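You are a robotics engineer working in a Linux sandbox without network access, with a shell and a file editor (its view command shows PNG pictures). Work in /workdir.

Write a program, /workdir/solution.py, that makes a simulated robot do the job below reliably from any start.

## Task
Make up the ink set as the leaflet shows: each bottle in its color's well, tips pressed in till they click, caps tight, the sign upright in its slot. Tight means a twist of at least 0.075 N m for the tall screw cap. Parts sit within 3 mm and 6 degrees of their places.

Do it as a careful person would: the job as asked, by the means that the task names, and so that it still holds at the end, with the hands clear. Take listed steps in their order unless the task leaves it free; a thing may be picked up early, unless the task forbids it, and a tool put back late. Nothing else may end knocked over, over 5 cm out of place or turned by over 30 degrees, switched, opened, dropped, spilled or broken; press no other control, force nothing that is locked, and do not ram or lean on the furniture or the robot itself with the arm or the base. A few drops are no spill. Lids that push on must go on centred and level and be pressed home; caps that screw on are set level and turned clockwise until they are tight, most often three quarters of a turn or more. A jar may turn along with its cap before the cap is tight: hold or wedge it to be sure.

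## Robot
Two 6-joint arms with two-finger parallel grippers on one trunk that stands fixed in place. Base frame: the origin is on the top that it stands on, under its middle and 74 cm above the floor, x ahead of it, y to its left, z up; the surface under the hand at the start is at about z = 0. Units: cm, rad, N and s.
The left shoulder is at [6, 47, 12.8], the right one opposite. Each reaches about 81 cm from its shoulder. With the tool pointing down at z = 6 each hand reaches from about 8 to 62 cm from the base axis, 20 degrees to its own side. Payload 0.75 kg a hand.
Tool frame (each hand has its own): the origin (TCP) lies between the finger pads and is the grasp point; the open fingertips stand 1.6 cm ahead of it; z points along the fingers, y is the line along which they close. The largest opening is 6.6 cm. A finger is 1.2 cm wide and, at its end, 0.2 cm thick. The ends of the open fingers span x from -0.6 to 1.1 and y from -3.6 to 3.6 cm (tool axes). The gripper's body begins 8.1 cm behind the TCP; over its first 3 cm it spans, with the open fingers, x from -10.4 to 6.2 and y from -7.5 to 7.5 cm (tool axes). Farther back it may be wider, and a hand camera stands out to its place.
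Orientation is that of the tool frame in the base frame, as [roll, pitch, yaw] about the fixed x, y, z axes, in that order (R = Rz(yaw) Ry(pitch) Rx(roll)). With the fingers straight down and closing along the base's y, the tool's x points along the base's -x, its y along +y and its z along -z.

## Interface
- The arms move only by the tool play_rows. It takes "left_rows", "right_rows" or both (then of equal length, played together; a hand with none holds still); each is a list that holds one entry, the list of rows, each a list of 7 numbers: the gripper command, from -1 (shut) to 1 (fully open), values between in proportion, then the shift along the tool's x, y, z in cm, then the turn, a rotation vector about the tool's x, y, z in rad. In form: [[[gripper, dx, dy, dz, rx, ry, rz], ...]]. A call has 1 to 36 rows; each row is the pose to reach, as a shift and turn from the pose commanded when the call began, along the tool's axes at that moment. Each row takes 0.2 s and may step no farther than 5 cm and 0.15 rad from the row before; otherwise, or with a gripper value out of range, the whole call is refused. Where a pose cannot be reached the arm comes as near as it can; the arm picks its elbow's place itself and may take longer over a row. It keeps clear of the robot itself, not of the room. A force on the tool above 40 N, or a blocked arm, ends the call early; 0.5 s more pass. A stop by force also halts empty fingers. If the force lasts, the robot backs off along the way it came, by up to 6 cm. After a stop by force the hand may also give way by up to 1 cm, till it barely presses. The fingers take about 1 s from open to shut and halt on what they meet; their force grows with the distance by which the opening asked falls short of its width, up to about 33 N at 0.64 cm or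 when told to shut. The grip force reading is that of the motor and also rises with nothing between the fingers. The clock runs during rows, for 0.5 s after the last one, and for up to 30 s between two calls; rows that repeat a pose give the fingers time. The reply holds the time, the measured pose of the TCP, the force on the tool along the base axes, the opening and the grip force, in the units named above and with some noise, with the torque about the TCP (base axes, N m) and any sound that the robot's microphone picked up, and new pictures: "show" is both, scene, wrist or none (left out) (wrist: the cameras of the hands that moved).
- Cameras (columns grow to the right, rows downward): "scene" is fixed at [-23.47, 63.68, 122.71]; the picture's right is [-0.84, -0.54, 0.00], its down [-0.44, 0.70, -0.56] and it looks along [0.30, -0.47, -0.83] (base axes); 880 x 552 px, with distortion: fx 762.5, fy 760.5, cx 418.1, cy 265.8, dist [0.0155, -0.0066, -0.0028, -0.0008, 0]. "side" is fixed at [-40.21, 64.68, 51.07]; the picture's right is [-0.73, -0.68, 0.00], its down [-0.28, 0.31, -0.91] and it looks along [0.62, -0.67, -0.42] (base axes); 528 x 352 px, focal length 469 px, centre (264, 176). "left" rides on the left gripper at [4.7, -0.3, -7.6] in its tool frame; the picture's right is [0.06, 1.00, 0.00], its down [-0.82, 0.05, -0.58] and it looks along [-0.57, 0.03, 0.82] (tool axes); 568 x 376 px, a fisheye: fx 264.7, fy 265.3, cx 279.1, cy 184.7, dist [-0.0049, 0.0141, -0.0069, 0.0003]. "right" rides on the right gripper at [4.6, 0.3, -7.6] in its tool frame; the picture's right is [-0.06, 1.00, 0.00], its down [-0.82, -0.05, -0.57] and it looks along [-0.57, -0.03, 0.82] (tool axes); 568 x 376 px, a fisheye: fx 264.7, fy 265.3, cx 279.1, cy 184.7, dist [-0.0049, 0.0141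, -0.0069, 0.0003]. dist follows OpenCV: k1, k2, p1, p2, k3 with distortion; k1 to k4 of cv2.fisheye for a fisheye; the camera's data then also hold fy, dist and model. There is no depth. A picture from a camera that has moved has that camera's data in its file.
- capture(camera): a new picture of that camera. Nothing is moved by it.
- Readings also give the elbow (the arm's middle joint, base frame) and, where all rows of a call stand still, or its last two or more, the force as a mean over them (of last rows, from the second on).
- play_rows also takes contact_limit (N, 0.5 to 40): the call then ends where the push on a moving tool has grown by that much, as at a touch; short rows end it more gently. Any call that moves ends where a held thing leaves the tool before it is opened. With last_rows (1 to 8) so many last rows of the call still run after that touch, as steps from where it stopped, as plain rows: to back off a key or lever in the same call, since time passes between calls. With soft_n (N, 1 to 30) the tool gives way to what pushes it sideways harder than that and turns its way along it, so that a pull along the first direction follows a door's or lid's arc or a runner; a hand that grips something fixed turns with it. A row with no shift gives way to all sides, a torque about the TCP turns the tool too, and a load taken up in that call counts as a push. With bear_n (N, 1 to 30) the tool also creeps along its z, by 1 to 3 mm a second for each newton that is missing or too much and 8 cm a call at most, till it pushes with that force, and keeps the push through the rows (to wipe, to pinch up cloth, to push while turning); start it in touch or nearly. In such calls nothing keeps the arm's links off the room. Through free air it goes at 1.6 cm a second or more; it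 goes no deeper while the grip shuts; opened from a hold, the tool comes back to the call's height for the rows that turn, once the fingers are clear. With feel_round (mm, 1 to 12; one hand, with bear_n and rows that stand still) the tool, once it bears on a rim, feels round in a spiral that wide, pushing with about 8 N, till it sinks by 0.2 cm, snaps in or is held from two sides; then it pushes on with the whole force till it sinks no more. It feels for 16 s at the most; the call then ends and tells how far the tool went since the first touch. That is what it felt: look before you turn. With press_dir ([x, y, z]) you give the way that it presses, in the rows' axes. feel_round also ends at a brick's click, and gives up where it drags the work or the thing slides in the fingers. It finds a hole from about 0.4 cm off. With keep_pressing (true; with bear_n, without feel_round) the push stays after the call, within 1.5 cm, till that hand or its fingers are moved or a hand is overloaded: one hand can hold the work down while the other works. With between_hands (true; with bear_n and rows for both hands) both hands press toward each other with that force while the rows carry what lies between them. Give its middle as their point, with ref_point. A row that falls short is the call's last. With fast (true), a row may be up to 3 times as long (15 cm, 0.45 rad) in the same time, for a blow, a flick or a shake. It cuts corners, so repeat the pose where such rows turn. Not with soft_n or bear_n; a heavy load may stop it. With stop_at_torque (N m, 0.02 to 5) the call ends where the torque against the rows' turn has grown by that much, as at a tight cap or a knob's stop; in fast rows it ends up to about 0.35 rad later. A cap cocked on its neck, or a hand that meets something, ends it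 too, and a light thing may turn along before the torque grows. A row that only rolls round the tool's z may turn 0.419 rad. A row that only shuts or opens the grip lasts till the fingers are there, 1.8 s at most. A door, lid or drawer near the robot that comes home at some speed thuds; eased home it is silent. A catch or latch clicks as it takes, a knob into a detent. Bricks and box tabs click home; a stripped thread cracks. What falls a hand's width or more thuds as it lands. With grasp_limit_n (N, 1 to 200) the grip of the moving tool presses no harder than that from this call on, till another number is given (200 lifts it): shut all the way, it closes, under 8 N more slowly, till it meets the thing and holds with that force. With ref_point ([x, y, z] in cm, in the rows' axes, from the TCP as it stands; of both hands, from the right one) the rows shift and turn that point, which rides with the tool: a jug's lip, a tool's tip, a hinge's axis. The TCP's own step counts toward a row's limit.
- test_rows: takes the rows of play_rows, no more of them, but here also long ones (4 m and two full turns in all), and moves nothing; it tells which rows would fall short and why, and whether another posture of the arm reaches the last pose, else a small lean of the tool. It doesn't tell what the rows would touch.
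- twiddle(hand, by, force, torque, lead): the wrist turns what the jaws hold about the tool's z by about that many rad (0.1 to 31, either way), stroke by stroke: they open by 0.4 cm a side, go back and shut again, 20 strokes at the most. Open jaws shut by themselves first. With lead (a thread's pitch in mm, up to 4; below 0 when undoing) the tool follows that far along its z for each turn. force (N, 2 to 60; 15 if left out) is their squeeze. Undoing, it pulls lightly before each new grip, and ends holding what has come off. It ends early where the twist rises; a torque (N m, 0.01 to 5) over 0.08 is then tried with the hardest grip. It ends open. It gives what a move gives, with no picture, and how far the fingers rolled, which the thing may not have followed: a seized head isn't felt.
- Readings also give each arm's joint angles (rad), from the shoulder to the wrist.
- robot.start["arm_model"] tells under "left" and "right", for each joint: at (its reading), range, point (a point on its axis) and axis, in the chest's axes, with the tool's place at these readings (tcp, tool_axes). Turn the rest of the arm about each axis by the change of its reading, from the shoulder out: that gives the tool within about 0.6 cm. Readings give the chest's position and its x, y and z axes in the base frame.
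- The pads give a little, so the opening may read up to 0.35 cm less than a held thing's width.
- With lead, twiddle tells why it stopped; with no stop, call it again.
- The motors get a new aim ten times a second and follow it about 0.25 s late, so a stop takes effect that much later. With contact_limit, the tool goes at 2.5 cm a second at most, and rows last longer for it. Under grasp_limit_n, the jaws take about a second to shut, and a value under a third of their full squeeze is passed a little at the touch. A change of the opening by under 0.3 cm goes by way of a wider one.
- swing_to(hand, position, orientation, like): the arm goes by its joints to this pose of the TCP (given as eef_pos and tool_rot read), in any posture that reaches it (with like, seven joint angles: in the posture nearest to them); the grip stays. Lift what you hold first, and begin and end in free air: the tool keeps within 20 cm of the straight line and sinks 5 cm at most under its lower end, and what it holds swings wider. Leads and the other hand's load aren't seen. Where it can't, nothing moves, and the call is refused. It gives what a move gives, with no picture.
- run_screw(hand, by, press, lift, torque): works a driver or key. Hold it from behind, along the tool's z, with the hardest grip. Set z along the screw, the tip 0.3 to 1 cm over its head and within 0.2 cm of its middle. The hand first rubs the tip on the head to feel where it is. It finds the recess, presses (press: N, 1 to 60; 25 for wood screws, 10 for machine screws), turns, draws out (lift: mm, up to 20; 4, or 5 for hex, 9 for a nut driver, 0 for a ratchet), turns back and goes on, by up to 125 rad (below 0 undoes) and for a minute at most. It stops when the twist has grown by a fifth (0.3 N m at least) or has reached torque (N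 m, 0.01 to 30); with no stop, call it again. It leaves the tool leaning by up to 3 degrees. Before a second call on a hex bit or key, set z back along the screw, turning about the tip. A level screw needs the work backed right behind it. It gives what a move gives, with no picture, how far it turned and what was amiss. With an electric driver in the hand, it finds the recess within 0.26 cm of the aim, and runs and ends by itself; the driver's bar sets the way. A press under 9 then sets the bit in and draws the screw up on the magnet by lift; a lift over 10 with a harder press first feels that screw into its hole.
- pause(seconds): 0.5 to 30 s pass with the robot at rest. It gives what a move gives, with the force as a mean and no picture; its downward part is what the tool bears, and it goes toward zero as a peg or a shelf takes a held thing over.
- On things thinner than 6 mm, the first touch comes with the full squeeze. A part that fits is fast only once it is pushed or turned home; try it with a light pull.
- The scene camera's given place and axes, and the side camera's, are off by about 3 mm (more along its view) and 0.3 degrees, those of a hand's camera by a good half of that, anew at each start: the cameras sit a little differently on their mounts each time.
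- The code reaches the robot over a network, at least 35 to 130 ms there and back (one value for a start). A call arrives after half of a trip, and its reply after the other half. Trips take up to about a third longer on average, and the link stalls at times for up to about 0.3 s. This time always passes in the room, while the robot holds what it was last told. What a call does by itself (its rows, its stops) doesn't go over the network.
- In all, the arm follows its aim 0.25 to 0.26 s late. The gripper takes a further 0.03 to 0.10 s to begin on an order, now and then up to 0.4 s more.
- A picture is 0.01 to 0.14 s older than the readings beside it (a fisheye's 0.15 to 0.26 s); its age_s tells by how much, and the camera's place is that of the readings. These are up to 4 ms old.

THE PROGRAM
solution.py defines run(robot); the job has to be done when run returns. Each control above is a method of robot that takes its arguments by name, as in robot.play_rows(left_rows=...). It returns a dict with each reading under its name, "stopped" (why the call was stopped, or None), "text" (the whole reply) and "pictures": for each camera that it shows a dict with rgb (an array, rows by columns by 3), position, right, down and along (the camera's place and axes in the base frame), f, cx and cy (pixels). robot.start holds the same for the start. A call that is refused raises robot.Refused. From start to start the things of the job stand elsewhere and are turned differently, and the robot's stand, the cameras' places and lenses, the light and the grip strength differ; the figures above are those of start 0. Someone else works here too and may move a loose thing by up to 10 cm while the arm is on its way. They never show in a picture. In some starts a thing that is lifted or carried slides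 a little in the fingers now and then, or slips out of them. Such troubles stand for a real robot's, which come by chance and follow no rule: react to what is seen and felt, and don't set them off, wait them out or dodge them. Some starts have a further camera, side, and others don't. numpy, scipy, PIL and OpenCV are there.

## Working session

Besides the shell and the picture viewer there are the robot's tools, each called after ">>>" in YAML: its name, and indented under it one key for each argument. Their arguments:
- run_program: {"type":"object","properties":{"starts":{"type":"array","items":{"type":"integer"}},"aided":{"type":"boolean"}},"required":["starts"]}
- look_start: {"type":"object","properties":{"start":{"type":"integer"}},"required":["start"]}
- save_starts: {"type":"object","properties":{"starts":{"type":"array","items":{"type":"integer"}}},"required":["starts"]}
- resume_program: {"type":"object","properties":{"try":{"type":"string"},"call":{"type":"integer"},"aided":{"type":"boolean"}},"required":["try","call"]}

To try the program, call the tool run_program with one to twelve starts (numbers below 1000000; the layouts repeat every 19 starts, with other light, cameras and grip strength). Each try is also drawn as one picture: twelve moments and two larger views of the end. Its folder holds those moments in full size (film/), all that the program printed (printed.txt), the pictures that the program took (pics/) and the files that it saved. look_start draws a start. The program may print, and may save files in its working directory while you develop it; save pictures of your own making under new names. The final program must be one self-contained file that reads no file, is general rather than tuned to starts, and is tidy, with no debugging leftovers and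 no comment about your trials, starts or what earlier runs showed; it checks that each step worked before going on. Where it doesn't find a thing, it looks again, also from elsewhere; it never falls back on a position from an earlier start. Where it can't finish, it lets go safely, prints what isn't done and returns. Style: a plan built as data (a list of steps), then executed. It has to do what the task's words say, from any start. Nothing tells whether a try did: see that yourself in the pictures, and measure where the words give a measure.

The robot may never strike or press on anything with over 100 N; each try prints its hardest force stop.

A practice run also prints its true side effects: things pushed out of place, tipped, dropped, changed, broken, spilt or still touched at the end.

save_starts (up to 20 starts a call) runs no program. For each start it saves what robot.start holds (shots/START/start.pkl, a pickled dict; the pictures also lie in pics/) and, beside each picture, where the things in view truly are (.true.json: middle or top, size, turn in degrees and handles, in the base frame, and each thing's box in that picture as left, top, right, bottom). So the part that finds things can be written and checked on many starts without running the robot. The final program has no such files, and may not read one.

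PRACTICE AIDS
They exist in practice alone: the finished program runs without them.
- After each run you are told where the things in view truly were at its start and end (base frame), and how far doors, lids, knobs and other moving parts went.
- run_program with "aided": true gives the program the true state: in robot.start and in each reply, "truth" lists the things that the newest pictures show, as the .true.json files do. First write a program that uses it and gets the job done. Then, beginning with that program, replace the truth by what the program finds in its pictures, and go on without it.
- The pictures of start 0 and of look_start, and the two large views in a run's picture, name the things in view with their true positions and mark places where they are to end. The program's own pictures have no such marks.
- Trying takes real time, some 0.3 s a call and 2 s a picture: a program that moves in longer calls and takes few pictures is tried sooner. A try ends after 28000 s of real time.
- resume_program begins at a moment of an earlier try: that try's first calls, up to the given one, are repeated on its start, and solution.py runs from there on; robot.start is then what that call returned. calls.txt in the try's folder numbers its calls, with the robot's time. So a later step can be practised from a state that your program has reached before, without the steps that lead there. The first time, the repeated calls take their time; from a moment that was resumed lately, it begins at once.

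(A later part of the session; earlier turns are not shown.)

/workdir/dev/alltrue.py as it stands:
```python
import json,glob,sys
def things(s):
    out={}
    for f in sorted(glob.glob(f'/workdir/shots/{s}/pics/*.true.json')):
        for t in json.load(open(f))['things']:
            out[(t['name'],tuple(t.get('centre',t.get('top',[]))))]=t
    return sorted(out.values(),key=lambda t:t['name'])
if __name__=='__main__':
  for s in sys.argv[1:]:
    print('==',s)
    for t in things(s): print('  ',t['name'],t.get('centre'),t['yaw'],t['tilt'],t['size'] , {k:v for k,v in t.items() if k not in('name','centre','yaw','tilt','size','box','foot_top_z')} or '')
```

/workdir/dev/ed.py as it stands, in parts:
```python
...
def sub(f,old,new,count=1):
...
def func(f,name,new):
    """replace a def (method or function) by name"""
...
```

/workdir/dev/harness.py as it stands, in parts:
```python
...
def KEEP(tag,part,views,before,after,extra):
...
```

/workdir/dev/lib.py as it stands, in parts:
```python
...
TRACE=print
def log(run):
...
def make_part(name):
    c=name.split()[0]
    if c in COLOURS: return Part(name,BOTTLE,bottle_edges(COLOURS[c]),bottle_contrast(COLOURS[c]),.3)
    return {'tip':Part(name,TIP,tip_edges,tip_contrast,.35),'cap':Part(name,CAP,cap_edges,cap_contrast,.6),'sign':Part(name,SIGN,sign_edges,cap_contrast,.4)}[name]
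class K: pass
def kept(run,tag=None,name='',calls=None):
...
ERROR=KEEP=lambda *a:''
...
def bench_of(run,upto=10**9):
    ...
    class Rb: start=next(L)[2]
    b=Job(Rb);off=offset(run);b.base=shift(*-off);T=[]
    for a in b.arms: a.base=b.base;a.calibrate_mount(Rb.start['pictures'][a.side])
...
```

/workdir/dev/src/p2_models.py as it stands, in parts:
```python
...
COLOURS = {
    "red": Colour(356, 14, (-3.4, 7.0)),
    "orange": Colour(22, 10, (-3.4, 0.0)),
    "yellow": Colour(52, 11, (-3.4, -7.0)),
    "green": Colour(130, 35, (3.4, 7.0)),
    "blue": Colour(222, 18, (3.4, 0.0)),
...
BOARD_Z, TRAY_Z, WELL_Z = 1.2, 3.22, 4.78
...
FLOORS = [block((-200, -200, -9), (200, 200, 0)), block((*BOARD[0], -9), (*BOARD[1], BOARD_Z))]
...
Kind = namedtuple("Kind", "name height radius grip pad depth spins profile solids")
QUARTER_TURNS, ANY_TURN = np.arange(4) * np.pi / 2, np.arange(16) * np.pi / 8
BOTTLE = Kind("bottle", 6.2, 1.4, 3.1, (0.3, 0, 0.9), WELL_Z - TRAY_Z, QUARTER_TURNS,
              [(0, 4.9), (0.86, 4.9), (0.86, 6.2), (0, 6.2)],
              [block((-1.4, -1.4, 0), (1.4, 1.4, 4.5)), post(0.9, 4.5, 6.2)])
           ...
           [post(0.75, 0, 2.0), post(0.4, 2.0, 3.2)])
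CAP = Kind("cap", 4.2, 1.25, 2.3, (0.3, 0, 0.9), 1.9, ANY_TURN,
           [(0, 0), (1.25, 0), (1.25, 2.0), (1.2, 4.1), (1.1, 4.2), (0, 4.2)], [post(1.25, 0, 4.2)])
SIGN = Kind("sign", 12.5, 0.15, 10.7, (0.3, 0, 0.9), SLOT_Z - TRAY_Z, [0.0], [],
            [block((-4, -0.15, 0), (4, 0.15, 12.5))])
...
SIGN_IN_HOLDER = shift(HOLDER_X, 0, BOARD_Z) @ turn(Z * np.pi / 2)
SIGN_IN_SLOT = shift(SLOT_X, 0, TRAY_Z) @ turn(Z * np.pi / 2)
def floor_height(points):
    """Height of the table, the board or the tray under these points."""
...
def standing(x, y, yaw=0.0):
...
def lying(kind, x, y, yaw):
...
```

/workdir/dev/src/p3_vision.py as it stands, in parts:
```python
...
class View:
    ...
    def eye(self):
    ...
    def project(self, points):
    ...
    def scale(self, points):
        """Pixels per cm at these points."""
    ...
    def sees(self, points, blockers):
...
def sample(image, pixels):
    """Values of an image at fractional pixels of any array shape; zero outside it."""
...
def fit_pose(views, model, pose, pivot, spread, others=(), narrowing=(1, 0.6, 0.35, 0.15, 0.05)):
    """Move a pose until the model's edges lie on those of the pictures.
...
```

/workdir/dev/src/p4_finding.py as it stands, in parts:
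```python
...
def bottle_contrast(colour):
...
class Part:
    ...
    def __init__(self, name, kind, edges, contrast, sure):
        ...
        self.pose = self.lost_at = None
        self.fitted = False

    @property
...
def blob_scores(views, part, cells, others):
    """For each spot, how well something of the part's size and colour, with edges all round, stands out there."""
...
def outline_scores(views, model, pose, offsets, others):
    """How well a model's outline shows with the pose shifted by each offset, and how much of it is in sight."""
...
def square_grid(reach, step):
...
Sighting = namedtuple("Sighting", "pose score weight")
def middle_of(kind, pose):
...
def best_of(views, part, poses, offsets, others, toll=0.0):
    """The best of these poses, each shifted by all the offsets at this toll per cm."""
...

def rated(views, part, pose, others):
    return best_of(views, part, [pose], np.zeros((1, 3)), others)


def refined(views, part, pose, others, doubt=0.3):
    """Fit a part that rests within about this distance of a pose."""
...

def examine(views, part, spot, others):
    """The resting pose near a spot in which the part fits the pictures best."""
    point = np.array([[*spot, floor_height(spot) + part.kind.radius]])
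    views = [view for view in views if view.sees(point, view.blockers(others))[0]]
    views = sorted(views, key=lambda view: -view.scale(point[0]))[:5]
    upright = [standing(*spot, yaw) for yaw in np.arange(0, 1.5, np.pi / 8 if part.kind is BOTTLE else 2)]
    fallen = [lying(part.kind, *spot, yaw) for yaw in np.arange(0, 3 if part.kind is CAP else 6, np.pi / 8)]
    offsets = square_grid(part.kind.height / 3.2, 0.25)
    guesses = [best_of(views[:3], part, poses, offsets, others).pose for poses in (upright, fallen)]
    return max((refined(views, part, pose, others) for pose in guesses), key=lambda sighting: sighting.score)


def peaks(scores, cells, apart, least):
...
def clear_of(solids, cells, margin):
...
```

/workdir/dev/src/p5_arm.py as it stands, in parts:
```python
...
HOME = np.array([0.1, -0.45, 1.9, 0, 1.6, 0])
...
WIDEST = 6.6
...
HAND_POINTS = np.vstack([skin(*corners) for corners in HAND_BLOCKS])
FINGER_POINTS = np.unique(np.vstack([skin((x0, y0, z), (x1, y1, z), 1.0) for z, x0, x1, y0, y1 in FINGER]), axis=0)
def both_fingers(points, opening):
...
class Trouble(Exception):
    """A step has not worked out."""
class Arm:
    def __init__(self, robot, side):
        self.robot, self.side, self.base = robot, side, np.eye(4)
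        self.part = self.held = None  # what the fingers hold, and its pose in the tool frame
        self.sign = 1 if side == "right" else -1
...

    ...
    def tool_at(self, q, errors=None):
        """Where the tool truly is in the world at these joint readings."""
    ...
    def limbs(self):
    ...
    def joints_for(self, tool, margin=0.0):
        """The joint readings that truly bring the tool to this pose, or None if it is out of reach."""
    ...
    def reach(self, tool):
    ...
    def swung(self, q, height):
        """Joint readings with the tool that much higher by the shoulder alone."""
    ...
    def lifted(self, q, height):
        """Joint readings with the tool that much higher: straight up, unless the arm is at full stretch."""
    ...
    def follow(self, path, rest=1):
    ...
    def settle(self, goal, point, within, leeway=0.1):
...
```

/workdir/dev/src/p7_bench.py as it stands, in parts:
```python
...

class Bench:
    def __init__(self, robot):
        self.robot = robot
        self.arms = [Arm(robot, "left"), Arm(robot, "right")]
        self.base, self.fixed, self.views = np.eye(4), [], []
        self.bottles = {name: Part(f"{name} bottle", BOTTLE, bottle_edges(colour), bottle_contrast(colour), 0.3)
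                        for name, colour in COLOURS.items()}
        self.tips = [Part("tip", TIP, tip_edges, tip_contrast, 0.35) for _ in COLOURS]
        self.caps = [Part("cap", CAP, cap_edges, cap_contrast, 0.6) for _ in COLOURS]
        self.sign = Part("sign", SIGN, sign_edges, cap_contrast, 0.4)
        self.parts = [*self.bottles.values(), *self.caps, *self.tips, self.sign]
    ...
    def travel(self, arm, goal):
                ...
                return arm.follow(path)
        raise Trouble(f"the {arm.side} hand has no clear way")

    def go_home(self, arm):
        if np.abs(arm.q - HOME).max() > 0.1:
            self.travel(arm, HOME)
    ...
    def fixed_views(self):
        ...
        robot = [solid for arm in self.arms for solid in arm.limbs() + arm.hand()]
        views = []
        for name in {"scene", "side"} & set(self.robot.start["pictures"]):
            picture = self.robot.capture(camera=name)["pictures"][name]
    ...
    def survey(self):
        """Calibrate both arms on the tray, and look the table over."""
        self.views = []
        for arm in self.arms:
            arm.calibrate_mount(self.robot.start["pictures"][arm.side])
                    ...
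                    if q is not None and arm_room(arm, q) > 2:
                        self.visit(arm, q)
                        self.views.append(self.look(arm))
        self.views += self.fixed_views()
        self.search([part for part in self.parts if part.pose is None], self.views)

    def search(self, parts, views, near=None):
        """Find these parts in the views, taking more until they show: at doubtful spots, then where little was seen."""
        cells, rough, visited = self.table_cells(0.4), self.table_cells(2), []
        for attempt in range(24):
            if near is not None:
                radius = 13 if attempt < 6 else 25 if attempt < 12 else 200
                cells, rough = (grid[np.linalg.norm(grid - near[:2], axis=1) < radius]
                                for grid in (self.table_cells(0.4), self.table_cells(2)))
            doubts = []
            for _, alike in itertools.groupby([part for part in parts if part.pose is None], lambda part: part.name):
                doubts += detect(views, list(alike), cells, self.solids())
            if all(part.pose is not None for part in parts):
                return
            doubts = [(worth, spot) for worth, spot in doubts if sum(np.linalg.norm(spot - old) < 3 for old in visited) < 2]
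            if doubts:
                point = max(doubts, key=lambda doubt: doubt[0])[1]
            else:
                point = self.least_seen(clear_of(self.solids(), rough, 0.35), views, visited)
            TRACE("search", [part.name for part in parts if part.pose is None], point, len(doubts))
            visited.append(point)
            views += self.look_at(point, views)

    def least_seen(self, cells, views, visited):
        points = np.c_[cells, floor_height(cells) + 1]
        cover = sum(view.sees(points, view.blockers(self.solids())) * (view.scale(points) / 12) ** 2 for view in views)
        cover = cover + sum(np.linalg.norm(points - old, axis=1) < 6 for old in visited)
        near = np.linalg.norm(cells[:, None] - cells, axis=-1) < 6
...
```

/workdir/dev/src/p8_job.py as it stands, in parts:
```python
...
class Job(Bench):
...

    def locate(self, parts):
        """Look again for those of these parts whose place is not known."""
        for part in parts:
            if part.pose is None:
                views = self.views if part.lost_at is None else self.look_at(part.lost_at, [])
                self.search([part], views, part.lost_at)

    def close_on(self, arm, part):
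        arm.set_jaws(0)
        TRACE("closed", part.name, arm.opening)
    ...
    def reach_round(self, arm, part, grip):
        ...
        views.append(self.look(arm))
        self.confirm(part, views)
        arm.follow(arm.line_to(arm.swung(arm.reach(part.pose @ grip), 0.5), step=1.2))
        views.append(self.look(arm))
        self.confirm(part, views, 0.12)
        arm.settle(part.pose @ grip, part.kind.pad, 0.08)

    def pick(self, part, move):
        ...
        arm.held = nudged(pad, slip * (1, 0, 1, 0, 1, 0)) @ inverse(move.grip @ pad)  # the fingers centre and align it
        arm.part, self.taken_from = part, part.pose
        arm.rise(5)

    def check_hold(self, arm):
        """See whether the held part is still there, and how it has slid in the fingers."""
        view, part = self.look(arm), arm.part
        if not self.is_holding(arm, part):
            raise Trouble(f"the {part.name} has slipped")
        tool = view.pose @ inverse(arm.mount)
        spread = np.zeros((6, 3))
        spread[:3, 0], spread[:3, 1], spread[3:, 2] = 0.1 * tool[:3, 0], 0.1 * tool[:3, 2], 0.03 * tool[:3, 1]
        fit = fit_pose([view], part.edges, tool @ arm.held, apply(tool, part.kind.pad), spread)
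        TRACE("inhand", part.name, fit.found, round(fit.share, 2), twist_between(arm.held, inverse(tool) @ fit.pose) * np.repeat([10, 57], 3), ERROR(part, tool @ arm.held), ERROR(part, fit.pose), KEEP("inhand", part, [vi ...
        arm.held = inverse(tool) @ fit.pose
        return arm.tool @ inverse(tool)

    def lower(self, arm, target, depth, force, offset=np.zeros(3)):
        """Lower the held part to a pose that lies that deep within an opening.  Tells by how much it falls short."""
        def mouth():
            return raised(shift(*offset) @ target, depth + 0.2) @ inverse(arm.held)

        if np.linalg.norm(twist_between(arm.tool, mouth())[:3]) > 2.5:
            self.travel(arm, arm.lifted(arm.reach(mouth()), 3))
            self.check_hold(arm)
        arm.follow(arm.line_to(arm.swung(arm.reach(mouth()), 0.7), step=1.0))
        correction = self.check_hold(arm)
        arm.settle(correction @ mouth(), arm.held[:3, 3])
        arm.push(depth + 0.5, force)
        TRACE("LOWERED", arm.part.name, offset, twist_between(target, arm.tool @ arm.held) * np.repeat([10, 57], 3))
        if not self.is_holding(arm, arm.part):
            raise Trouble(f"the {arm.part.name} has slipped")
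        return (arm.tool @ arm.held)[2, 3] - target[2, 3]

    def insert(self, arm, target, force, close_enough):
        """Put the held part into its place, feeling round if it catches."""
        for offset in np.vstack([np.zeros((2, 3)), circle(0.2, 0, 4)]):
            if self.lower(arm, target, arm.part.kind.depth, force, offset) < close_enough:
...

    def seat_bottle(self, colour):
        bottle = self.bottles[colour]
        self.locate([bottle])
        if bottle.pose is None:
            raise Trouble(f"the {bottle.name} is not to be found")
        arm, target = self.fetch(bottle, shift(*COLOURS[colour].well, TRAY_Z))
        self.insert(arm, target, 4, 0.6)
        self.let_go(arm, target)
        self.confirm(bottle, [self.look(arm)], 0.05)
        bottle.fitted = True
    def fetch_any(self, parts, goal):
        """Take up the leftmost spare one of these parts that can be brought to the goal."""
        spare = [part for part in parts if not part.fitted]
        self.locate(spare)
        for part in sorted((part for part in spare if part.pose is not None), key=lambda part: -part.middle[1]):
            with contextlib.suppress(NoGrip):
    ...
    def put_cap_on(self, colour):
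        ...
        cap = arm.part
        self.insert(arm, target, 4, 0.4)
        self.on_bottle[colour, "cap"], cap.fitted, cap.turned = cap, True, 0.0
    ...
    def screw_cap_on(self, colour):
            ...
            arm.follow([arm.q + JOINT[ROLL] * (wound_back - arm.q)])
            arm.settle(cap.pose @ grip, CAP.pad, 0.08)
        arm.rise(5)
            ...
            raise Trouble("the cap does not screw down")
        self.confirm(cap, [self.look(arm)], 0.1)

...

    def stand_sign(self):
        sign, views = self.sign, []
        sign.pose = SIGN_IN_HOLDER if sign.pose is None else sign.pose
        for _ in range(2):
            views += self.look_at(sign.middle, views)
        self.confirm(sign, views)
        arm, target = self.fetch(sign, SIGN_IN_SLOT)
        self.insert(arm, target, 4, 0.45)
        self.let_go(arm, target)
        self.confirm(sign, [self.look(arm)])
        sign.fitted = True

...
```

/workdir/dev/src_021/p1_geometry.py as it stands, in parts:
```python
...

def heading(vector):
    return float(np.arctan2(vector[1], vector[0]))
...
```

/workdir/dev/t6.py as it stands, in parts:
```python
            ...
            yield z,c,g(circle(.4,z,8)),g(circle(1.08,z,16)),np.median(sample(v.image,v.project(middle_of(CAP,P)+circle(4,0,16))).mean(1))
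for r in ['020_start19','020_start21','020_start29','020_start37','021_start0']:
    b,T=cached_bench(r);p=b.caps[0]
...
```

View /workdir/view/a.jpg

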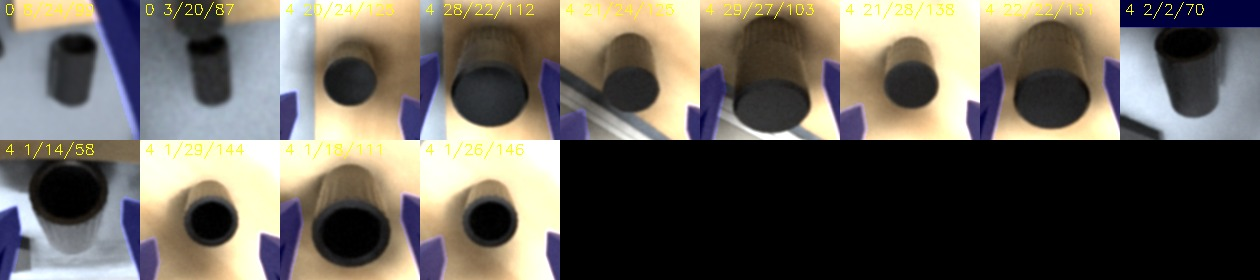

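```bash
cd /workdir/dev; cat > e7.py <<'E'
from ed import *
sub('p4','''        self.fitted = False
''','''        self.fitted, self.turned = False, 0.0
''')
func('p4','refined','''
def turned_about(pivot, pose, vectors):
    return [shift(*pivot) @ turn(vector) @ shift(*-pivot) @ pose for vector in vectors]


def right_way_round(views, pose, others):
    """A cap's pose with its foot at the open end, which looks pitch black."""
    evidence = 0.0
    for view, (z, outward) in itertools.product(views, ((0, -1), (CAP.height, 1))):
        end = apply(pose, circle(0.4, z, 8))
        if outward * unit(view.eye - end[0]) @ pose[:3, 2] > 0.4 and view.sees(end, view.blockers(others)).all():
            inside, around = (np.median(sample(view.image, view.project(points))) + 1 for points in (end, end[0] + circle(4, 0)))
            evidence += outward * np.clip(np.log(inside / around / 0.085), -1, 1) * max(view.scale(end[0]) - 8, 0)
    return pose if evidence >= 0 else pose @ shift(z=CAP.height) @ turn(X * np.pi)


def refined(views, part, pose, others, doubt=0.3):
    """Fit a part that rests within about this distance of a pose."""
    if part.kind is SIGN:
        pivot, spread = pose[:3, 3], [0.08, 0.1, 0.03, 0.003, 0.015, 0.012]
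        turns, offsets = np.outer(np.arange(-0.14, 0.15, 0.02), Y), np.outer(np.arange(-0.3, 0.31, 0.1), Y)
    else:
        pivot, spread = middle_of(part.kind, pose), [0.06, 0.06, 0.03, 0, 0, 0.04]
        yaws = [0] if is_upright(pose) and part.kind is not BOTTLE else np.linspace(-0.4, 0.4, 5) * doubt
        turns, offsets = np.outer(yaws, Z), square_grid(doubt, 0.06)
    guess = best_of(views, part, turned_about(pivot, pose, turns), offsets, others, toll=0.2).pose
    pose = fit_pose(views, part.edges, guess, pivot, np.diag(spread), others).pose
    return rated(views, part, right_way_round(views, pose, others) if part.kind is CAP else pose, others)


def fit_in_hand(views, part, pose, tool, others):
    """Fit a part that the tool holds about at this pose."""
    spread = np.kron(np.eye(2), tool[:3, :3]) * [0.07, 0.015, 0.07, 0.002, 0.02, 0.002]
    return rated(views, part, fit_pose(views, part.edges, pose, apply(tool, part.kind.pad), spread, others).pose, others)


def slid_in_hand(views, part, pose, tool, others):
    """Fit a held part that may have slid and turned between the pads."""
    poses = turned_about(apply(tool, part.kind.pad), pose, np.outer(np.linspace(-1.4, 1.4, 15) / part.kind.height, tool[:3, 1]))
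    offsets = square_grid(0.8, 0.08)[:, :2] @ tool[:3, [0, 2]].T
    return fit_in_hand(views, part, best_of(views, part, poses, offsets, others, toll=0.2).pose, tool, others)
''')
sub('p1','''def heading(''','''def is_upright(pose):
    return pose[2, 2] > 0.9


def heading(''')
func('p4','detect','''
def sightings(views, part, cells, others, count):
    """The likeliest resting poses of a part on these cells, best first, scored by outline and blob together."""
    cells, found = clear_of(others, cells, 0.35), []
    for spot, blob in itertools.islice(peaks(blob_scores(views, part, cells, others), cells, 2.5, 0.02), count):
        sighting = examine(views, part, spot, others)
        found.append(sighting._replace(score=sighting.score + blob))
    return sorted(found, key=lambda sighting: -sighting.score)
''')
sub('p7',"bottle_contrast(colour), 0.3)","bottle_contrast(colour), 0.5)")
sub('p7',"tip_contrast, 0.35)","tip_contrast, 0.5)")
sub('p7',"cap_contrast, 0.6)","cap_contrast, 0.72)")
sub('p7',"cap_contrast, 0.4)","cap_contrast, 0.5)")
sub('p7','''

class Bench:''','''
# Places in the tool frame at which the hand's camera has a good view of a thing.
STAND_OFFS = [(0, 0, 11), (0, 0, 14), (0, 0, 18), (-9, 0, 12), (-15, 0, 12)]


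class NoWay(Trouble):
    """A hand cannot get to a place without meeting something."""


class Bench:''')
sub('p7','raise Trouble(f"the {arm.side} hand has no clear way")','raise NoWay(f"the {arm.side} hand has no clear way")')
sub('p7','''        if np.abs(arm.q - HOME).max() > 0.1:''','''        if np.abs(arm.q - HOME).max() > 0.1 and not arm.part:''')
func('p7','look_at','''
    def look_at(self, point, side):
        """Take a close picture of a point with a free hand, as nearly from this side as can be.  Gives one view or none."""
        choices = []
        for arm, facing, tilt, place in itertools.product(self.arms, ANY_TURN, (0, 0.25, 0.5, 0.75), STAND_OFFS):
            tool = shift(*point) @ pointing_down(facing, tilt) @ inverse(shift(*place))
            q = arm.joints_for(tool, 0.1) if tool[2, 3] > 10.3 and not arm.part else None
            if q is not None:
                sight = apply(tool, arm.mount[:3, 3]) - point
                choices.append((0.05 * np.linalg.norm(sight) + 0.03 * np.abs(q - arm.q).sum() - unit(sight) @ side, arm, q))
        solids = self.solids() + [solid for arm in self.arms if arm.part for solid in arm.limbs() + arm.hand()]
        blockers = Obstacles([solid for solid in solids if Obstacles([solid]).clearance(point[None]) > 0.2])
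        obstacles, hand = Obstacles(FLOORS + solids), np.vstack([HAND_POINTS, *both_fingers(FINGER_POINTS, WIDEST)])
        for _, arm, q in sorted(choices, key=lambda choice: choice[0]):
            tool = arm.tool_at(q)
            if (not blockers.hide(apply(tool, arm.mount[:3, 3]), point[None])[0]
                    and obstacles.clearance(apply(tool, hand)) > 2.2 and arm_room(arm, q) > 2):
                with contextlib.suppress(NoWay):
                    arm.asked_opening = WIDEST
                    self.visit(arm, q)
                    return [self.look(arm)]
        return []

    def look_round(self, point, side):
        return self.look_at(point, side) + self.look_at(point, -side)
''')
sub('p7','''                        self.visit(arm, q)
                        self.views.append(self.look(arm))
        self.views += self.fixed_views()
        self.search([part for part in self.parts if part.pose is None], self.views)
''','''                        with contextlib.suppress(NoWay):
                            self.visit(arm, q)
                            views.append(self.look(arm))
        views += self.fixed_views()
        for _, alike in itertools.groupby([part for part in self.parts if part.pose is None], lambda part: part.name):
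            self.search(list(alike), views)
''')
sub('p7',"        self.views = []\n","        views = []\n")
sub('p7',"self.base, self.fixed, self.views = np.eye(4), [], []","self.base, self.fixed = np.eye(4), []")
func('p7','search','''
    def search(self, parts, views, near=None):
        """Find these like parts in the views, taking more until they show: at doubtful spots, then where little was seen."""
        part, missing, visited = parts[0], list(parts), []
        for attempt in range(14):
            cells, rough = self.table_cells(0.4), self.table_cells(2)
            if near is not None:
                cells, rough = (grid[np.linalg.norm(grid - near[:2], axis=1) < 12 + attempt ** 2 / 2] for grid in (cells, rough))
            doubts = []
            for pose, score, weight in sightings(views, part, cells, self.solids(), 2 * len(missing) + 1 + attempt):
                middle = middle_of(part.kind, pose)
                if len(doubts) == len(missing) or Obstacles(self.solids()).clearance(middle[None]) < 0.6 * part.kind.radius:
                    continue
                inspected = any(np.linalg.norm(middle - spot) < 3 for spot in visited)
                TRACE("sighting", part.name, middle, "LU"[int(is_upright(pose))], inspected, round(score, 2), round(weight), ERROR(part, pose))
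                if weight > 16 and (score > 0.85 * part.sure if inspected else score > part.sure and is_upright(pose)):
                    missing.pop().pose = pose
                elif score > 0.55 * part.sure and not inspected:
                    doubts.append((middle, X if abs(pose[2, 2]) > 0.5 else pose[:3, 2]))
            if not missing:
                return
            for spot, side in doubts or [(self.least_seen(clear_of(self.solids(), rough, 0.35), views, visited), X)]:
                TRACE("search", part.name, len(missing), spot, len(doubts))
                visited.append(spot)
                views += self.look_round(spot, side)
''')
sub('lib.py',"b=Job(Rb);","b=Job(Rb);b.views=[];",0)
sub('lib.py',"COLOURS[c]),.3)","COLOURS[c]),.5)");sub('lib.py',"tip_contrast,.35","tip_contrast,.5");sub('lib.py',"cap_contrast,.6)","cap_contrast,.72)")
E
python3 e7.py; cat > t5.py <<'E'
from lib import *
cv2.setNumThreads(1);rng=np.random.default_rng(0);last=-9;rows={}
for r in ['021_start0','022_start8']:
  for k in kept(r,'inhand'):
    first=k.n-last>12 or k.n<last;last=k.n
    if not first or k.part.kind is SIGN or k.n>1700: continue
    p,tool=k.part,k.extra;t0=time.time()
    a=fit_in_hand(k.views,p,k.before,tool,[]);b=slid_in_hand(k.views,p,k.before,tool,[]);dt=time.time()-t0
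    d=lambda P,Q=k.before:(twist_between(inverse(tool)@Q,inverse(tool)@P)*np.repeat([10,57],3))[[0,2,4]].round(1)
    txt=f'{k.n} {p.name[:5]} {a.score:.2f} {d(a.pose)} w{a.weight:.0f} wide {b.score:.2f} {d(b.pose)}'
    for P in (raised(a.pose,.4),turned_about(apply(tool,p.kind.pad),a.pose,[.15*tool[:3,1]])[0]):
        a2=fit_in_hand(k.views,p,P,tool,[]);b2=slid_in_hand(k.views,p,P,tool,[])
        txt+=f' | {a2.score:.2f} {d(a2.pose,a.pose)} {b2.score:.2f} {d(b2.pose,a.pose)}'
    print(txt)
print(dt)
E
python3 t5.py | sed -E 's/ +/ /g; s/\[ /[/g; s/ \]/]/g'
```

```text
190 green 0.51 [-0.3 -0.4 -0.5] w18 wide 0.51 [-0.3 -0.4 -0.5] | 0.34 [0.4 -3.3 -1.2] 0.51 [-0.2 -0.3 -0.5] | 0.18 [4.8 -0.2 8.5] 0.51 [-0.4 -0.4 -0.7]
215 red b 0.53 [-0.6 0.5 -0.4] w16 wide 0.53 [-0.7 0.5 -0.9] | 0.42 [0.8 -3.7 -1.7] 0.53 [-0.2 0.2 -0.2] | 0.30 [0.8 5. 7.8] 0.53 [-0.1 0.2 0.1]
235 red b 0.57 [0.3 -0.2 0.4] w15 wide 0.61 [-3.4 -2.7 -3.6] | 0.53 [2.1 -2.4 1.3] 0.68 [-2.8 -3.5 -3.8] | 0.21 [3.8 2.6 7.9] 0.62 [-4. -2. -4.1]
258 blue 0.53 [-0.2 -0.5 -0.1] w17 wide 0.53 [-0.7 0.9 0.] | 0.31 [0.4 -3.4 -1.2] 0.53 [-0.4 -0.8 -1.2] | 0.19 [4.6 -0.2 8.2] 0.54 [-0.3 -0.3 -0.6]
284 orang 0.54 [-1.6 -0.3 -2.] w18 wide 0.59 [-3.1 -0.5 -3.5] | 0.45 [-0.7 -3.6 -2.7] 0.60 [-1.4 -0.3 -1.6] | 0.12 [3.9 0.4 8.1] 0.60 [-1.5 -0.4 -1.8]
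319 purpl 0.50 [-0.2 -0.1 0.1] w18 wide 0.53 [-0.7 0.8 0.2] | 0.28 [1.5 -4. 0.4] 0.49 [-1.8 -0.6 -2.3] | 0.18 [4.7 -0.3 8.3] 0.52 [-0.8 0. -0.8]
344 yello 0.60 [-0.3 -0. -0.8] w18 wide 0.60 [-0.3 -0. -0.8] | 0.39 [0.6 -3.3 -0.9] 0.59 [-0.1 -0.5 -0.5] | 0.26 [4.5 0.5 7.7] 0.60 [-0.2 -0.2 -0.5]
373 tip 0.49 [0.1 0. -0.1] w15 wide 0.49 [-0.1 0.6 0.1] | 0.12 [0.3 -3.9 0.3] 0.50 [0.7 -3.3 -2.7] | 0.19 [1.6 -0.2 8.7] 0.51 [-0. -1. -1.4]
395 tip 0.62 [-0.1 -0.1 -0.2] w15 wide 0.62 [-0.1 -0.1 -0.2] | 0.59 [0.9 -3. -1.8] 0.58 [0.5 -3.3 -2.9] | 0.18 [1.5 0. 8.2] 0.62 [-0.1 0.7 0.8]
418 tip 0.50 [0.9 0.5 -0.] w15 wide 0.51 [0.9 1.9 2.2] | 0.47 [0.6 -2.6 -2.1] 0.46 [-0.3 -2.2 -3.8] | 0.36 [1.5 -0.4 8.2] 0.51 [0.1 0.2 0.7]
438 tip 0.57 [-0.5 -0.1 -0.7] w15 wide 0.57 [-0.9 0.8 -0.4] | 0.55 [0.9 -3. -1.8] 0.56 [0.6 -3.2 -2.8] | 0.13 [1.7 -0.1 8.7] 0.57 [-0.2 -0.3 -0.9]
458 tip 0.62 [-0.5 -0.1 -0.4] w12 wide 0.64 [-0.4 -0.6 -0.3] | 0.42 [0.4 -3.3 -0.3] 0.65 [0.5 -1.4 0.3] | 0.42 [-0.2 -1.6 8.5] 0.61 [0. 0.5 -1.8]
478 tip 0.20 [-0.7 -0.4 0.] w14 wide 0.49 [2.4 0.4 18.2] | 0.17 [1.8 -3.4 0.6] 0.46 [4.3 -2.1 17.6] | 0.43 [0.9 0.6 8.7] 0.49 [2.8 0.7 15.5]
540 tip 0.53 [-0. -0.1 -0.3] w15 wide 0.53 [-0. -0.1 -0.3] | 0.51 [1. -3. -1.6] 0.52 [0.6 -3.2 -2.9] | 0.17 [1.6 -0.2 8.9] 0.52 [0.2 0.1 0.5]
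566 cap 0.63 [-0.2 0.2 -0.6] w12 wide 0.66 [-0.5 -0.2 -1.9] | 0.29 [0.6 -3.8 0.3] 0.65 [0.3 -3.5 -4.6] | 0.31 [4. 0.3 8.5] 0.66 [-0.3 -0.4 -1.3]
702 cap 0.84 [-0.6 -0.1 -0.4] w12 wide 0.84 [-0.7 -0.4 -1.9] | 0.47 [0.6 -3.5 0.7] 0.84 [0. -2.1 -5.] | 0.46 [3.1 -0.8 8.3] 0.84 [-0.2 -0.3 -1.4]
836 cap 0.65 [0.2 0.2 -0.1] w12 wide 0.65 [0.2 0.2 -0.1] | 0.10 [-1. -4.1 -0.3] 0.68 [0.2 -3.1 -5.3] | 0.52 [3.7 -0.3 8.5] 0.66 [0.1 -1. -1.8]
873 cap 0.72 [0.8 0.1 0.5] w12 wide 0.73 [1. -0.6 -0.2] | 0.39 [0.9 -3.7 0.6] 0.75 [0.6 -3.7 -5.3] | 0.45 [3.8 -0.4 8.7] 0.75 [0.2 -1.5 -2.1]
887 cap 0.64 [-0. -0.1 -0.] w12 wide 0.64 [-0. -0.1 -0.] | 0.23 [0.4 -3.8 0.5] 0.65 [0.4 -3.2 -5.] | 0.34 [3.6 -0.3 8.5] 0.65 [0.1 0.1 0.2]
911 cap 0.63 [0.4 -0.3 0.6] w12 wide 0.63 [0.4 -0.3 0.6] | 0.18 [0.1 -3.9 0.3] 0.60 [0.5 -3.6 -5.4] | 0.47 [3.6 -0.4 8.5] 0.62 [0.1 -0. 0.3]
925 cap 0.58 [0.1 -0.1 0.1] w12 wide 0.60 [-0.2 -0.4 -1.4] | 0.23 [0.2 -3.8 0.4] 0.57 [0.3 -2.9 -4.8] | 0.45 [3.6 -0.3 8.4] 0.60 [-0.1 -0.4 -1.2]
939 cap 0.71 [0.1 -0.1 0.1] w12 wide 0.71 [0.1 -0.1 0.1] | 0.33 [0.6 -3.7 0.5] 0.67 [0.5 -3.5 -5.4] | 0.35 [3.6 -0.3 8.4] 0.72 [0.1 0.1 0.2]
977 cap 0.63 [-0. 0. -0.1] w12 wide 0.63 [-0. 0. -0.1] | 0.26 [0.5 -3.8 0.5] 0.64 [0.4 -3.2 -5.] | 0.43 [3.2 -0. 7.9] 0.64 [0. 0.1 0.2]
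992 cap 0.73 [0.2 -0.1 0.2] w12 wide 0.73 [0.2 -0.1 0.2] | 0.40 [0.8 -3.6 0.6] 0.75 [0.5 -3.2 -4.9] | 0.38 [3.5 -0.3 8.3] 0.73 [0. 0. 0.2]
1011 cap 0.63 [0.2 -0.2 0.4] w12 wide 0.69 [-0.1 -1.5 -2.6] | 0.11 [-0.9 -4. -0.2] 0.64 [0.6 -3.6 -5.3] | 0.47 [3.7 -0.4 8.5] 0.68 [-0.9 -0.1 -2.1]
1127 cap 0.63 [0.3 -0.2 0.4] w12 wide 0.63 [0.3 -0.2 0.4] | 0.09 [-1. -4. -0.2] 0.61 [0.5 -3.6 -5.2] | 0.49 [3.8 -0.5 8.4] 0.63 [0.3 -0.1 0.5]
1215 cap 0.53 [-0.3 0.2 -0.4] w13 wide 0.61 [-3.9 0.5 -7.8] | 0.16 [0.6 -3.7 0.6] 0.61 [-2.6 -3. -10.8] | 0.42 [3.1 -0.5 7.8] 0.58 [-3.8 0.5 -7.4]
1251 cap 0.69 [0.1 -0.2 0.2] w12 wide 0.69 [0.1 -0.2 0.2] | 0.13 [-0.6 -4. -0.] 0.71 [0.3 -3.1 -5.1] | 0.43 [3.1 -0. 7.8] 0.69 [0.2 -0. 0.4]
1377 cap 0.71 [-0.2 0.1 -0.3] w12 wide 0.71 [-0.3 -0.4 -1.5] | 0.37 [0.7 -3.7 0.6] 0.72 [0.4 -3.2 -4.9] | 0.41 [3.7 -0.3 8.4] 0.71 [0. 0. 0.2]
1398 cap 0.64 [0.4 -0.3 0.6] w12 wide 0.64 [0.4 -0.3 0.6] | 0.07 [-0.9 -4. -0.2] 0.59 [0. -2.7 -5.] | 0.45 [3.3 -0.1 8.1] 0.62 [0.5 -0.2 0.7]
1526 cap 0.52 [-0.5 -0.3 -0.1] w12 wide 0.54 [-0.2 -2. -2.1] | 0.18 [0.9 -3.8 0.5] 0.55 [0.6 -2.5 -2.8] | 0.27 [3.8 0.3 8.4] 0.54 [0.2 -1.2 -1.5]
1652 cap 0.60 [-0.1 0.7 -1.2] w13 wide 0.67 [-0.2 -0.1 -2.5] | 0.25 [0.8 -4. 0.7] 0.64 [0.4 -3.4 -4.3] | 0.27 [4.1 0.4 8.3] 0.67 [-0.2 -0.4 -1.1]
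211 tip 0.57 [-0.1 0. 0.1] w14 wide 0.62 [1.2 -0. 3.5] | 0.56 [2. -3.4 -0.] 0.62 [2.8 -2.8 3.6] | 0.48 [2.1 0.7 9.3] 0.50 [1.9 1.2 4.5]
242 tip 0.64 [-0.2 0.3 -0.2] w15 wide 0.67 [-1.3 0.1 -3.1] | 0.64 [0.4 -2.5 -1.8] 0.65 [-0.4 -2. -4.1] | 0.40 [2.6 0.4 7.8] 0.67 [-0.8 -0.5 -2.8]
272 tip 0.59 [0.1 0.5 -0.6] w16 wide 0.61 [-0.5 0. -2.9] | 0.25 [-0.1 -3.4 -0.1] 0.59 [0. -2.1 -3.5] | 0.39 [2.6 0.4 7.7] 0.61 [-0.4 -0.6 -2.1]
299 tip 0.52 [0.1 -0.1 -0.1] w15 wide 0.52 [0.1 -0.1 -0.1] | 0.51 [1. -3.1 -1.8] 0.51 [0.7 -1.5 -0.6] | 0.16 [2.1 0.6 7.8] 0.50 [0. 0.8 1.1]
327 tip 0.43 [-0. 0. -0.5] w15 wide 0.43 [-0. 0. -0.5] | 0.43 [1.1 -3. -1.7] 0.43 [0.6 -1.4 -0.6] | 0.11 [1.4 0.2 8.] 0.44 [0.1 0.2 0.5]
352 tip 0.30 [0.3 0. 0.3] w15 wide 0.31 [0. 0.7 0.4] | 0.27 [1.1 -3.1 -1.] 0.27 [0.7 -4. -3.6] | 0.14 [2. 0.1 8.] 0.30 [0.2 -1.6 -1.8]
377 cap 0.85 [-0. 0.8 -0.7] w13 wide 0.85 [-0. 0.8 -0.7] | 0.47 [0.3 -3.4 0.9] 0.85 [-0.1 0. -0.3] | 0.52 [2.9 -1.5 8.2] 0.85 [-0. 0.1 0.1]
451 cap 0.71 [-0.1 0.3 -0.4] w13 wide 0.71 [-0.3 0.3 -1.4] | 0.37 [0.6 -3.6 0.8] 0.71 [-0. -2.2 -4.7] | 0.35 [3.4 -1. 8.3] 0.71 [-0.2 -0.3 -1.2]
0.11362981796264648
```

```bash
cd /workdir/dev; cat > e8.py <<'E'
from ed import *
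func('p4','turned_about','')
func('p4','best_of','''
def best_near(views, part, pose, pivot, turns, offsets, others, toll=0.2):
    """The best of a pose's turned and shifted variants.  The farther off one is, the better it has to fit."""
    choices = []
    for vector in turns:
        turned = shift(*pivot) @ turn(vector) @ shift(*-pivot) @ pose
        scores = outline_scores(views, part.edges, turned, offsets, others)[0]
        scores -= toll * np.hypot(np.linalg.norm(offsets, axis=1), 4 * np.linalg.norm(vector))
        choices.append((scores.max(), shift(*offsets[scores.argmax()]) @ turned))
    return max(choices, key=lambda choice: choice[0])[1]
''')
func('p4','rated','''
def rated(views, part, pose, others):
    scores, weight = outline_scores(views, part.edges, pose, np.zeros((1, 3)), others)
    return Sighting(pose, scores[0], weight)
''')
sub('p4',"best_of(views, part, turned_about(pivot, pose, turns), offsets, others, toll=0.2).pose","best_near(views, part, pose, pivot, turns, offsets, others)")
func('p4','slid_in_hand','''
def slid_in_hand(views, part, pose, tool, others):
    """Fit a held part that may have slid and turned between the pads."""
    turns = np.outer(np.linspace(-1.4, 1.4, 15) / part.kind.height, tool[:3, 1])
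    offsets = square_grid(0.8, 0.08)[:, :2] @ tool[:3, [0, 2]].T
    return fit_in_hand(views, part, best_near(views, part, pose, apply(tool, part.kind.pad), turns, offsets, others), tool, others)
''')
func('p4','examine','''
def examine(views, part, spot, others):
    """The resting pose near a spot in which the part fits the pictures best."""
    point = np.array([*spot, floor_height(spot) + part.kind.radius])
    views = [view for view in views if view.sees(point[None], view.blockers(others))[0]]
    views = sorted(views, key=lambda view: -view.scale(point))[:5]
    offsets, found = square_grid(part.kind.height / 3.2, 0.25), []
    for pose, count in ((standing(*spot), 4 if part.kind is BOTTLE else 1), (lying(part.kind, *spot, 0), 8 if part.kind is CAP else 16)):
        guess = best_near(views[:3], part, pose, point, np.outer(ANY_TURN[:count], Z), offsets, others, toll=0)
        found.append(refined(views, part, guess, others))
    return max(found, key=lambda sighting: sighting.score)
''')
sub('p2',"CAP = Kind(\"cap\", 4.2, 1.25, 2.3, (0.3, 0, 0.9), 1.9,","CAP = Kind(\"cap\", 4.2, 1.25, 2.3, (0.3, 0, 0.9), 0.7,")
sub('p5',"self.part = self.held = None  # what the fingers hold, and its pose in the tool frame","self.part = self.gripped = self.held = None  # what is held; its pose in the tool frame as taken, and as last seen")
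func('p8','confirm','''
    def confirm(self, part, views, doubt=0.6):
        """Check in fresh views that a part rests where it is thought to, and refine its pose."""
        sighting = refined(views, part, part.pose, self.solids(part), 0.12 if part.fitted else doubt)
        newest = rated(views[-1:], part, sighting.pose, self.solids(part))
        TRACE("confirm", part.name, round(sighting.score, 2), round(newest.score, 2), round(newest.weight), twist_between(part.pose, sighting.pose) * np.repeat([10, 57], 3), ERROR(part, sighting.pose), KEEP("confirm", part, views, part.pose, sighting.pose, self.solids(part)))
        if newest.score < 0.35 * part.sure and newest.weight > 4 or sighting.pose[:3, 2] @ part.pose[:3, 2] < 0:
            self.lose(part, "is not as it was")
        part.pose = sighting.pose
''')
sub('p8',"def confirm(self, part, views, doubt=0.6)","def confirm(self, part, views)");sub('p8',"if part.fitted else doubt","if part.fitted else 0.6")
func('p8','locate','''
    def locate(self, parts):
        """Those of these like parts whose place is known, after looking again for any that have gone missing."""
        for part in parts:
            if part.pose is None and (part.lost_at is not None or all(other.pose is None for other in parts)):
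                self.search([part], self.fixed_views(), part.lost_at)
                part.lost_at = None
        return [part for part in parts if part.pose is not None]
''')
sub('p8',"self.confirm(part, views, 0.12)","self.confirm(part, views)")
sub('p8',"part.kind.pad, 0.08)","part.kind.pad, 0.11)")
sub('p8',"arm.part, self.taken_from = part, part.pose","arm.part, arm.gripped, self.taken_from = part, arm.held, part.pose")
func('p8','check_hold','''
    def check_hold(self, arm):
        """See whether the held part is still there and how it sits.  Gives the shift from the tool as seen to the tool as read."""
        views, part = [self.look(arm)], arm.part
        if not self.is_holding(arm, part):
            raise Trouble(f"the {part.name} has slipped")
        tool = views[0].pose @ inverse(arm.mount)
        correction = arm.tool @ inverse(tool)
        if part.kind is SIGN:  # the hand that holds it sees only its edge
            views = self.look_at(part.middle, -X)
            self.go_home(self.other(arm))
        stayed, slid = (fit(views, part, tool @ arm.gripped, tool, self.solids(part)) for fit in (fit_in_hand, slid_in_hand))
        TRACE("inhand", part.name, *[(round(s.score, 2), str(twist_between(arm.gripped, inverse(tool) @ s.pose) * np.repeat([10, 57], 3))) for s in (stayed, slid)[:1 + (slid.score > stayed.score + 0.05)]], round(stayed.weight), ERROR(part, tool @ arm.gripped), ERROR(part, stayed.pose), KEEP("inhand", part, views, tool @ arm.gripped, stayed.pose, tool))
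        arm.held = inverse(tool) @ stayed.pose
        if slid.score > stayed.score + 0.12:
            TRACE("SLID")
            arm.held = arm.gripped = inverse(tool) @ slid.pose
        return correction
''')
func('p8','lower','''
    def lower(self, arm, target, depth, force, offset=np.zeros(3)):
        """Lower the held part to a pose that lies that deep within an opening.  Tells by how much it falls short."""
        def mouth():
            return raised(shift(*offset) @ target, depth + 0.2) @ inverse(arm.held)

        if np.linalg.norm(twist_between(arm.tool, mouth())[:3]) > 3:
            self.travel(arm, arm.lifted(arm.reach(mouth()), 4))
            self.check_hold(arm)
        arm.follow(arm.line_to(arm.swung(arm.reach(mouth()), 1.4), step=1.0))
        correction = self.check_hold(arm)
        arm.settle(correction @ mouth(), arm.held[:3, 3], 0.3 if not depth else 0.035 if arm.part is self.sign else 0.06)
        arm.push(depth + 0.6, force)
        TRACE("LOWERED", arm.part.name, offset, twist_between(target, inverse(correction) @ arm.tool @ arm.held) * np.repeat([10, 57], 3))
        if not self.is_holding(arm, arm.part):
            raise Trouble(f"the {arm.part.name} has slipped")
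        return (inverse(correction) @ arm.tool @ arm.held)[2, 3] - target[2, 3]
''')
sub('p8',"circle(0.2, 0, 4)","circle(0.08 if arm.part is self.sign else 0.15, 0, 4)")
func('p8','seat_bottle','''
    def seat_bottle(self, colour):
        bottle = self.bottles[colour]
        arm, target = self.fetch_any([bottle], shift(*COLOURS[colour].well, TRAY_Z))
        self.insert(arm, target, 4, 0.6)
        self.let_go(arm, target)
        bottle.fitted = True
        self.confirm(bottle, [self.look(arm)])
''')
sub('p8','''        spare = [part for part in parts if not part.fitted]
        self.locate(spare)
        for part in sorted((part for part in spare if part.pose is not None), key=lambda part: -part.middle[1]):''','''        for part in sorted(self.locate([part for part in parts if not part.fitted]), key=lambda part: -part.middle[1]):''')
sub('p8',"self.insert(arm, target, 4, 0.4)","self.insert(arm, target, 8, 0.4)")
sub('p8',"CAP.pad, 0.08)","CAP.pad, 0.12, leeway=0.3)")
sub('p8',"[self.look(arm)], 0.1)","[self.look(arm)])")
func('p8','stand_sign','''
    def stand_sign(self):
        sign = self.sign
        sign.pose = SIGN_IN_HOLDER if sign.pose is None else sign.pose
        self.confirm(sign, self.look_at(sign.middle, -X - Y) + self.look_at(sign.middle, Y - X))
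        arm, target = self.fetch(sign, SIGN_IN_SLOT)
        self.insert(arm, target, 3, 0.45)
        self.let_go(arm, target)
        sign.fitted = True
        self.confirm(sign, self.look_at(sign.middle, -X))
''')
E
python3 e8.py; grep -n "best_of\|self.views" src/*; python3 build.py only='sign' secs=900
```

```text
1744 lines
```

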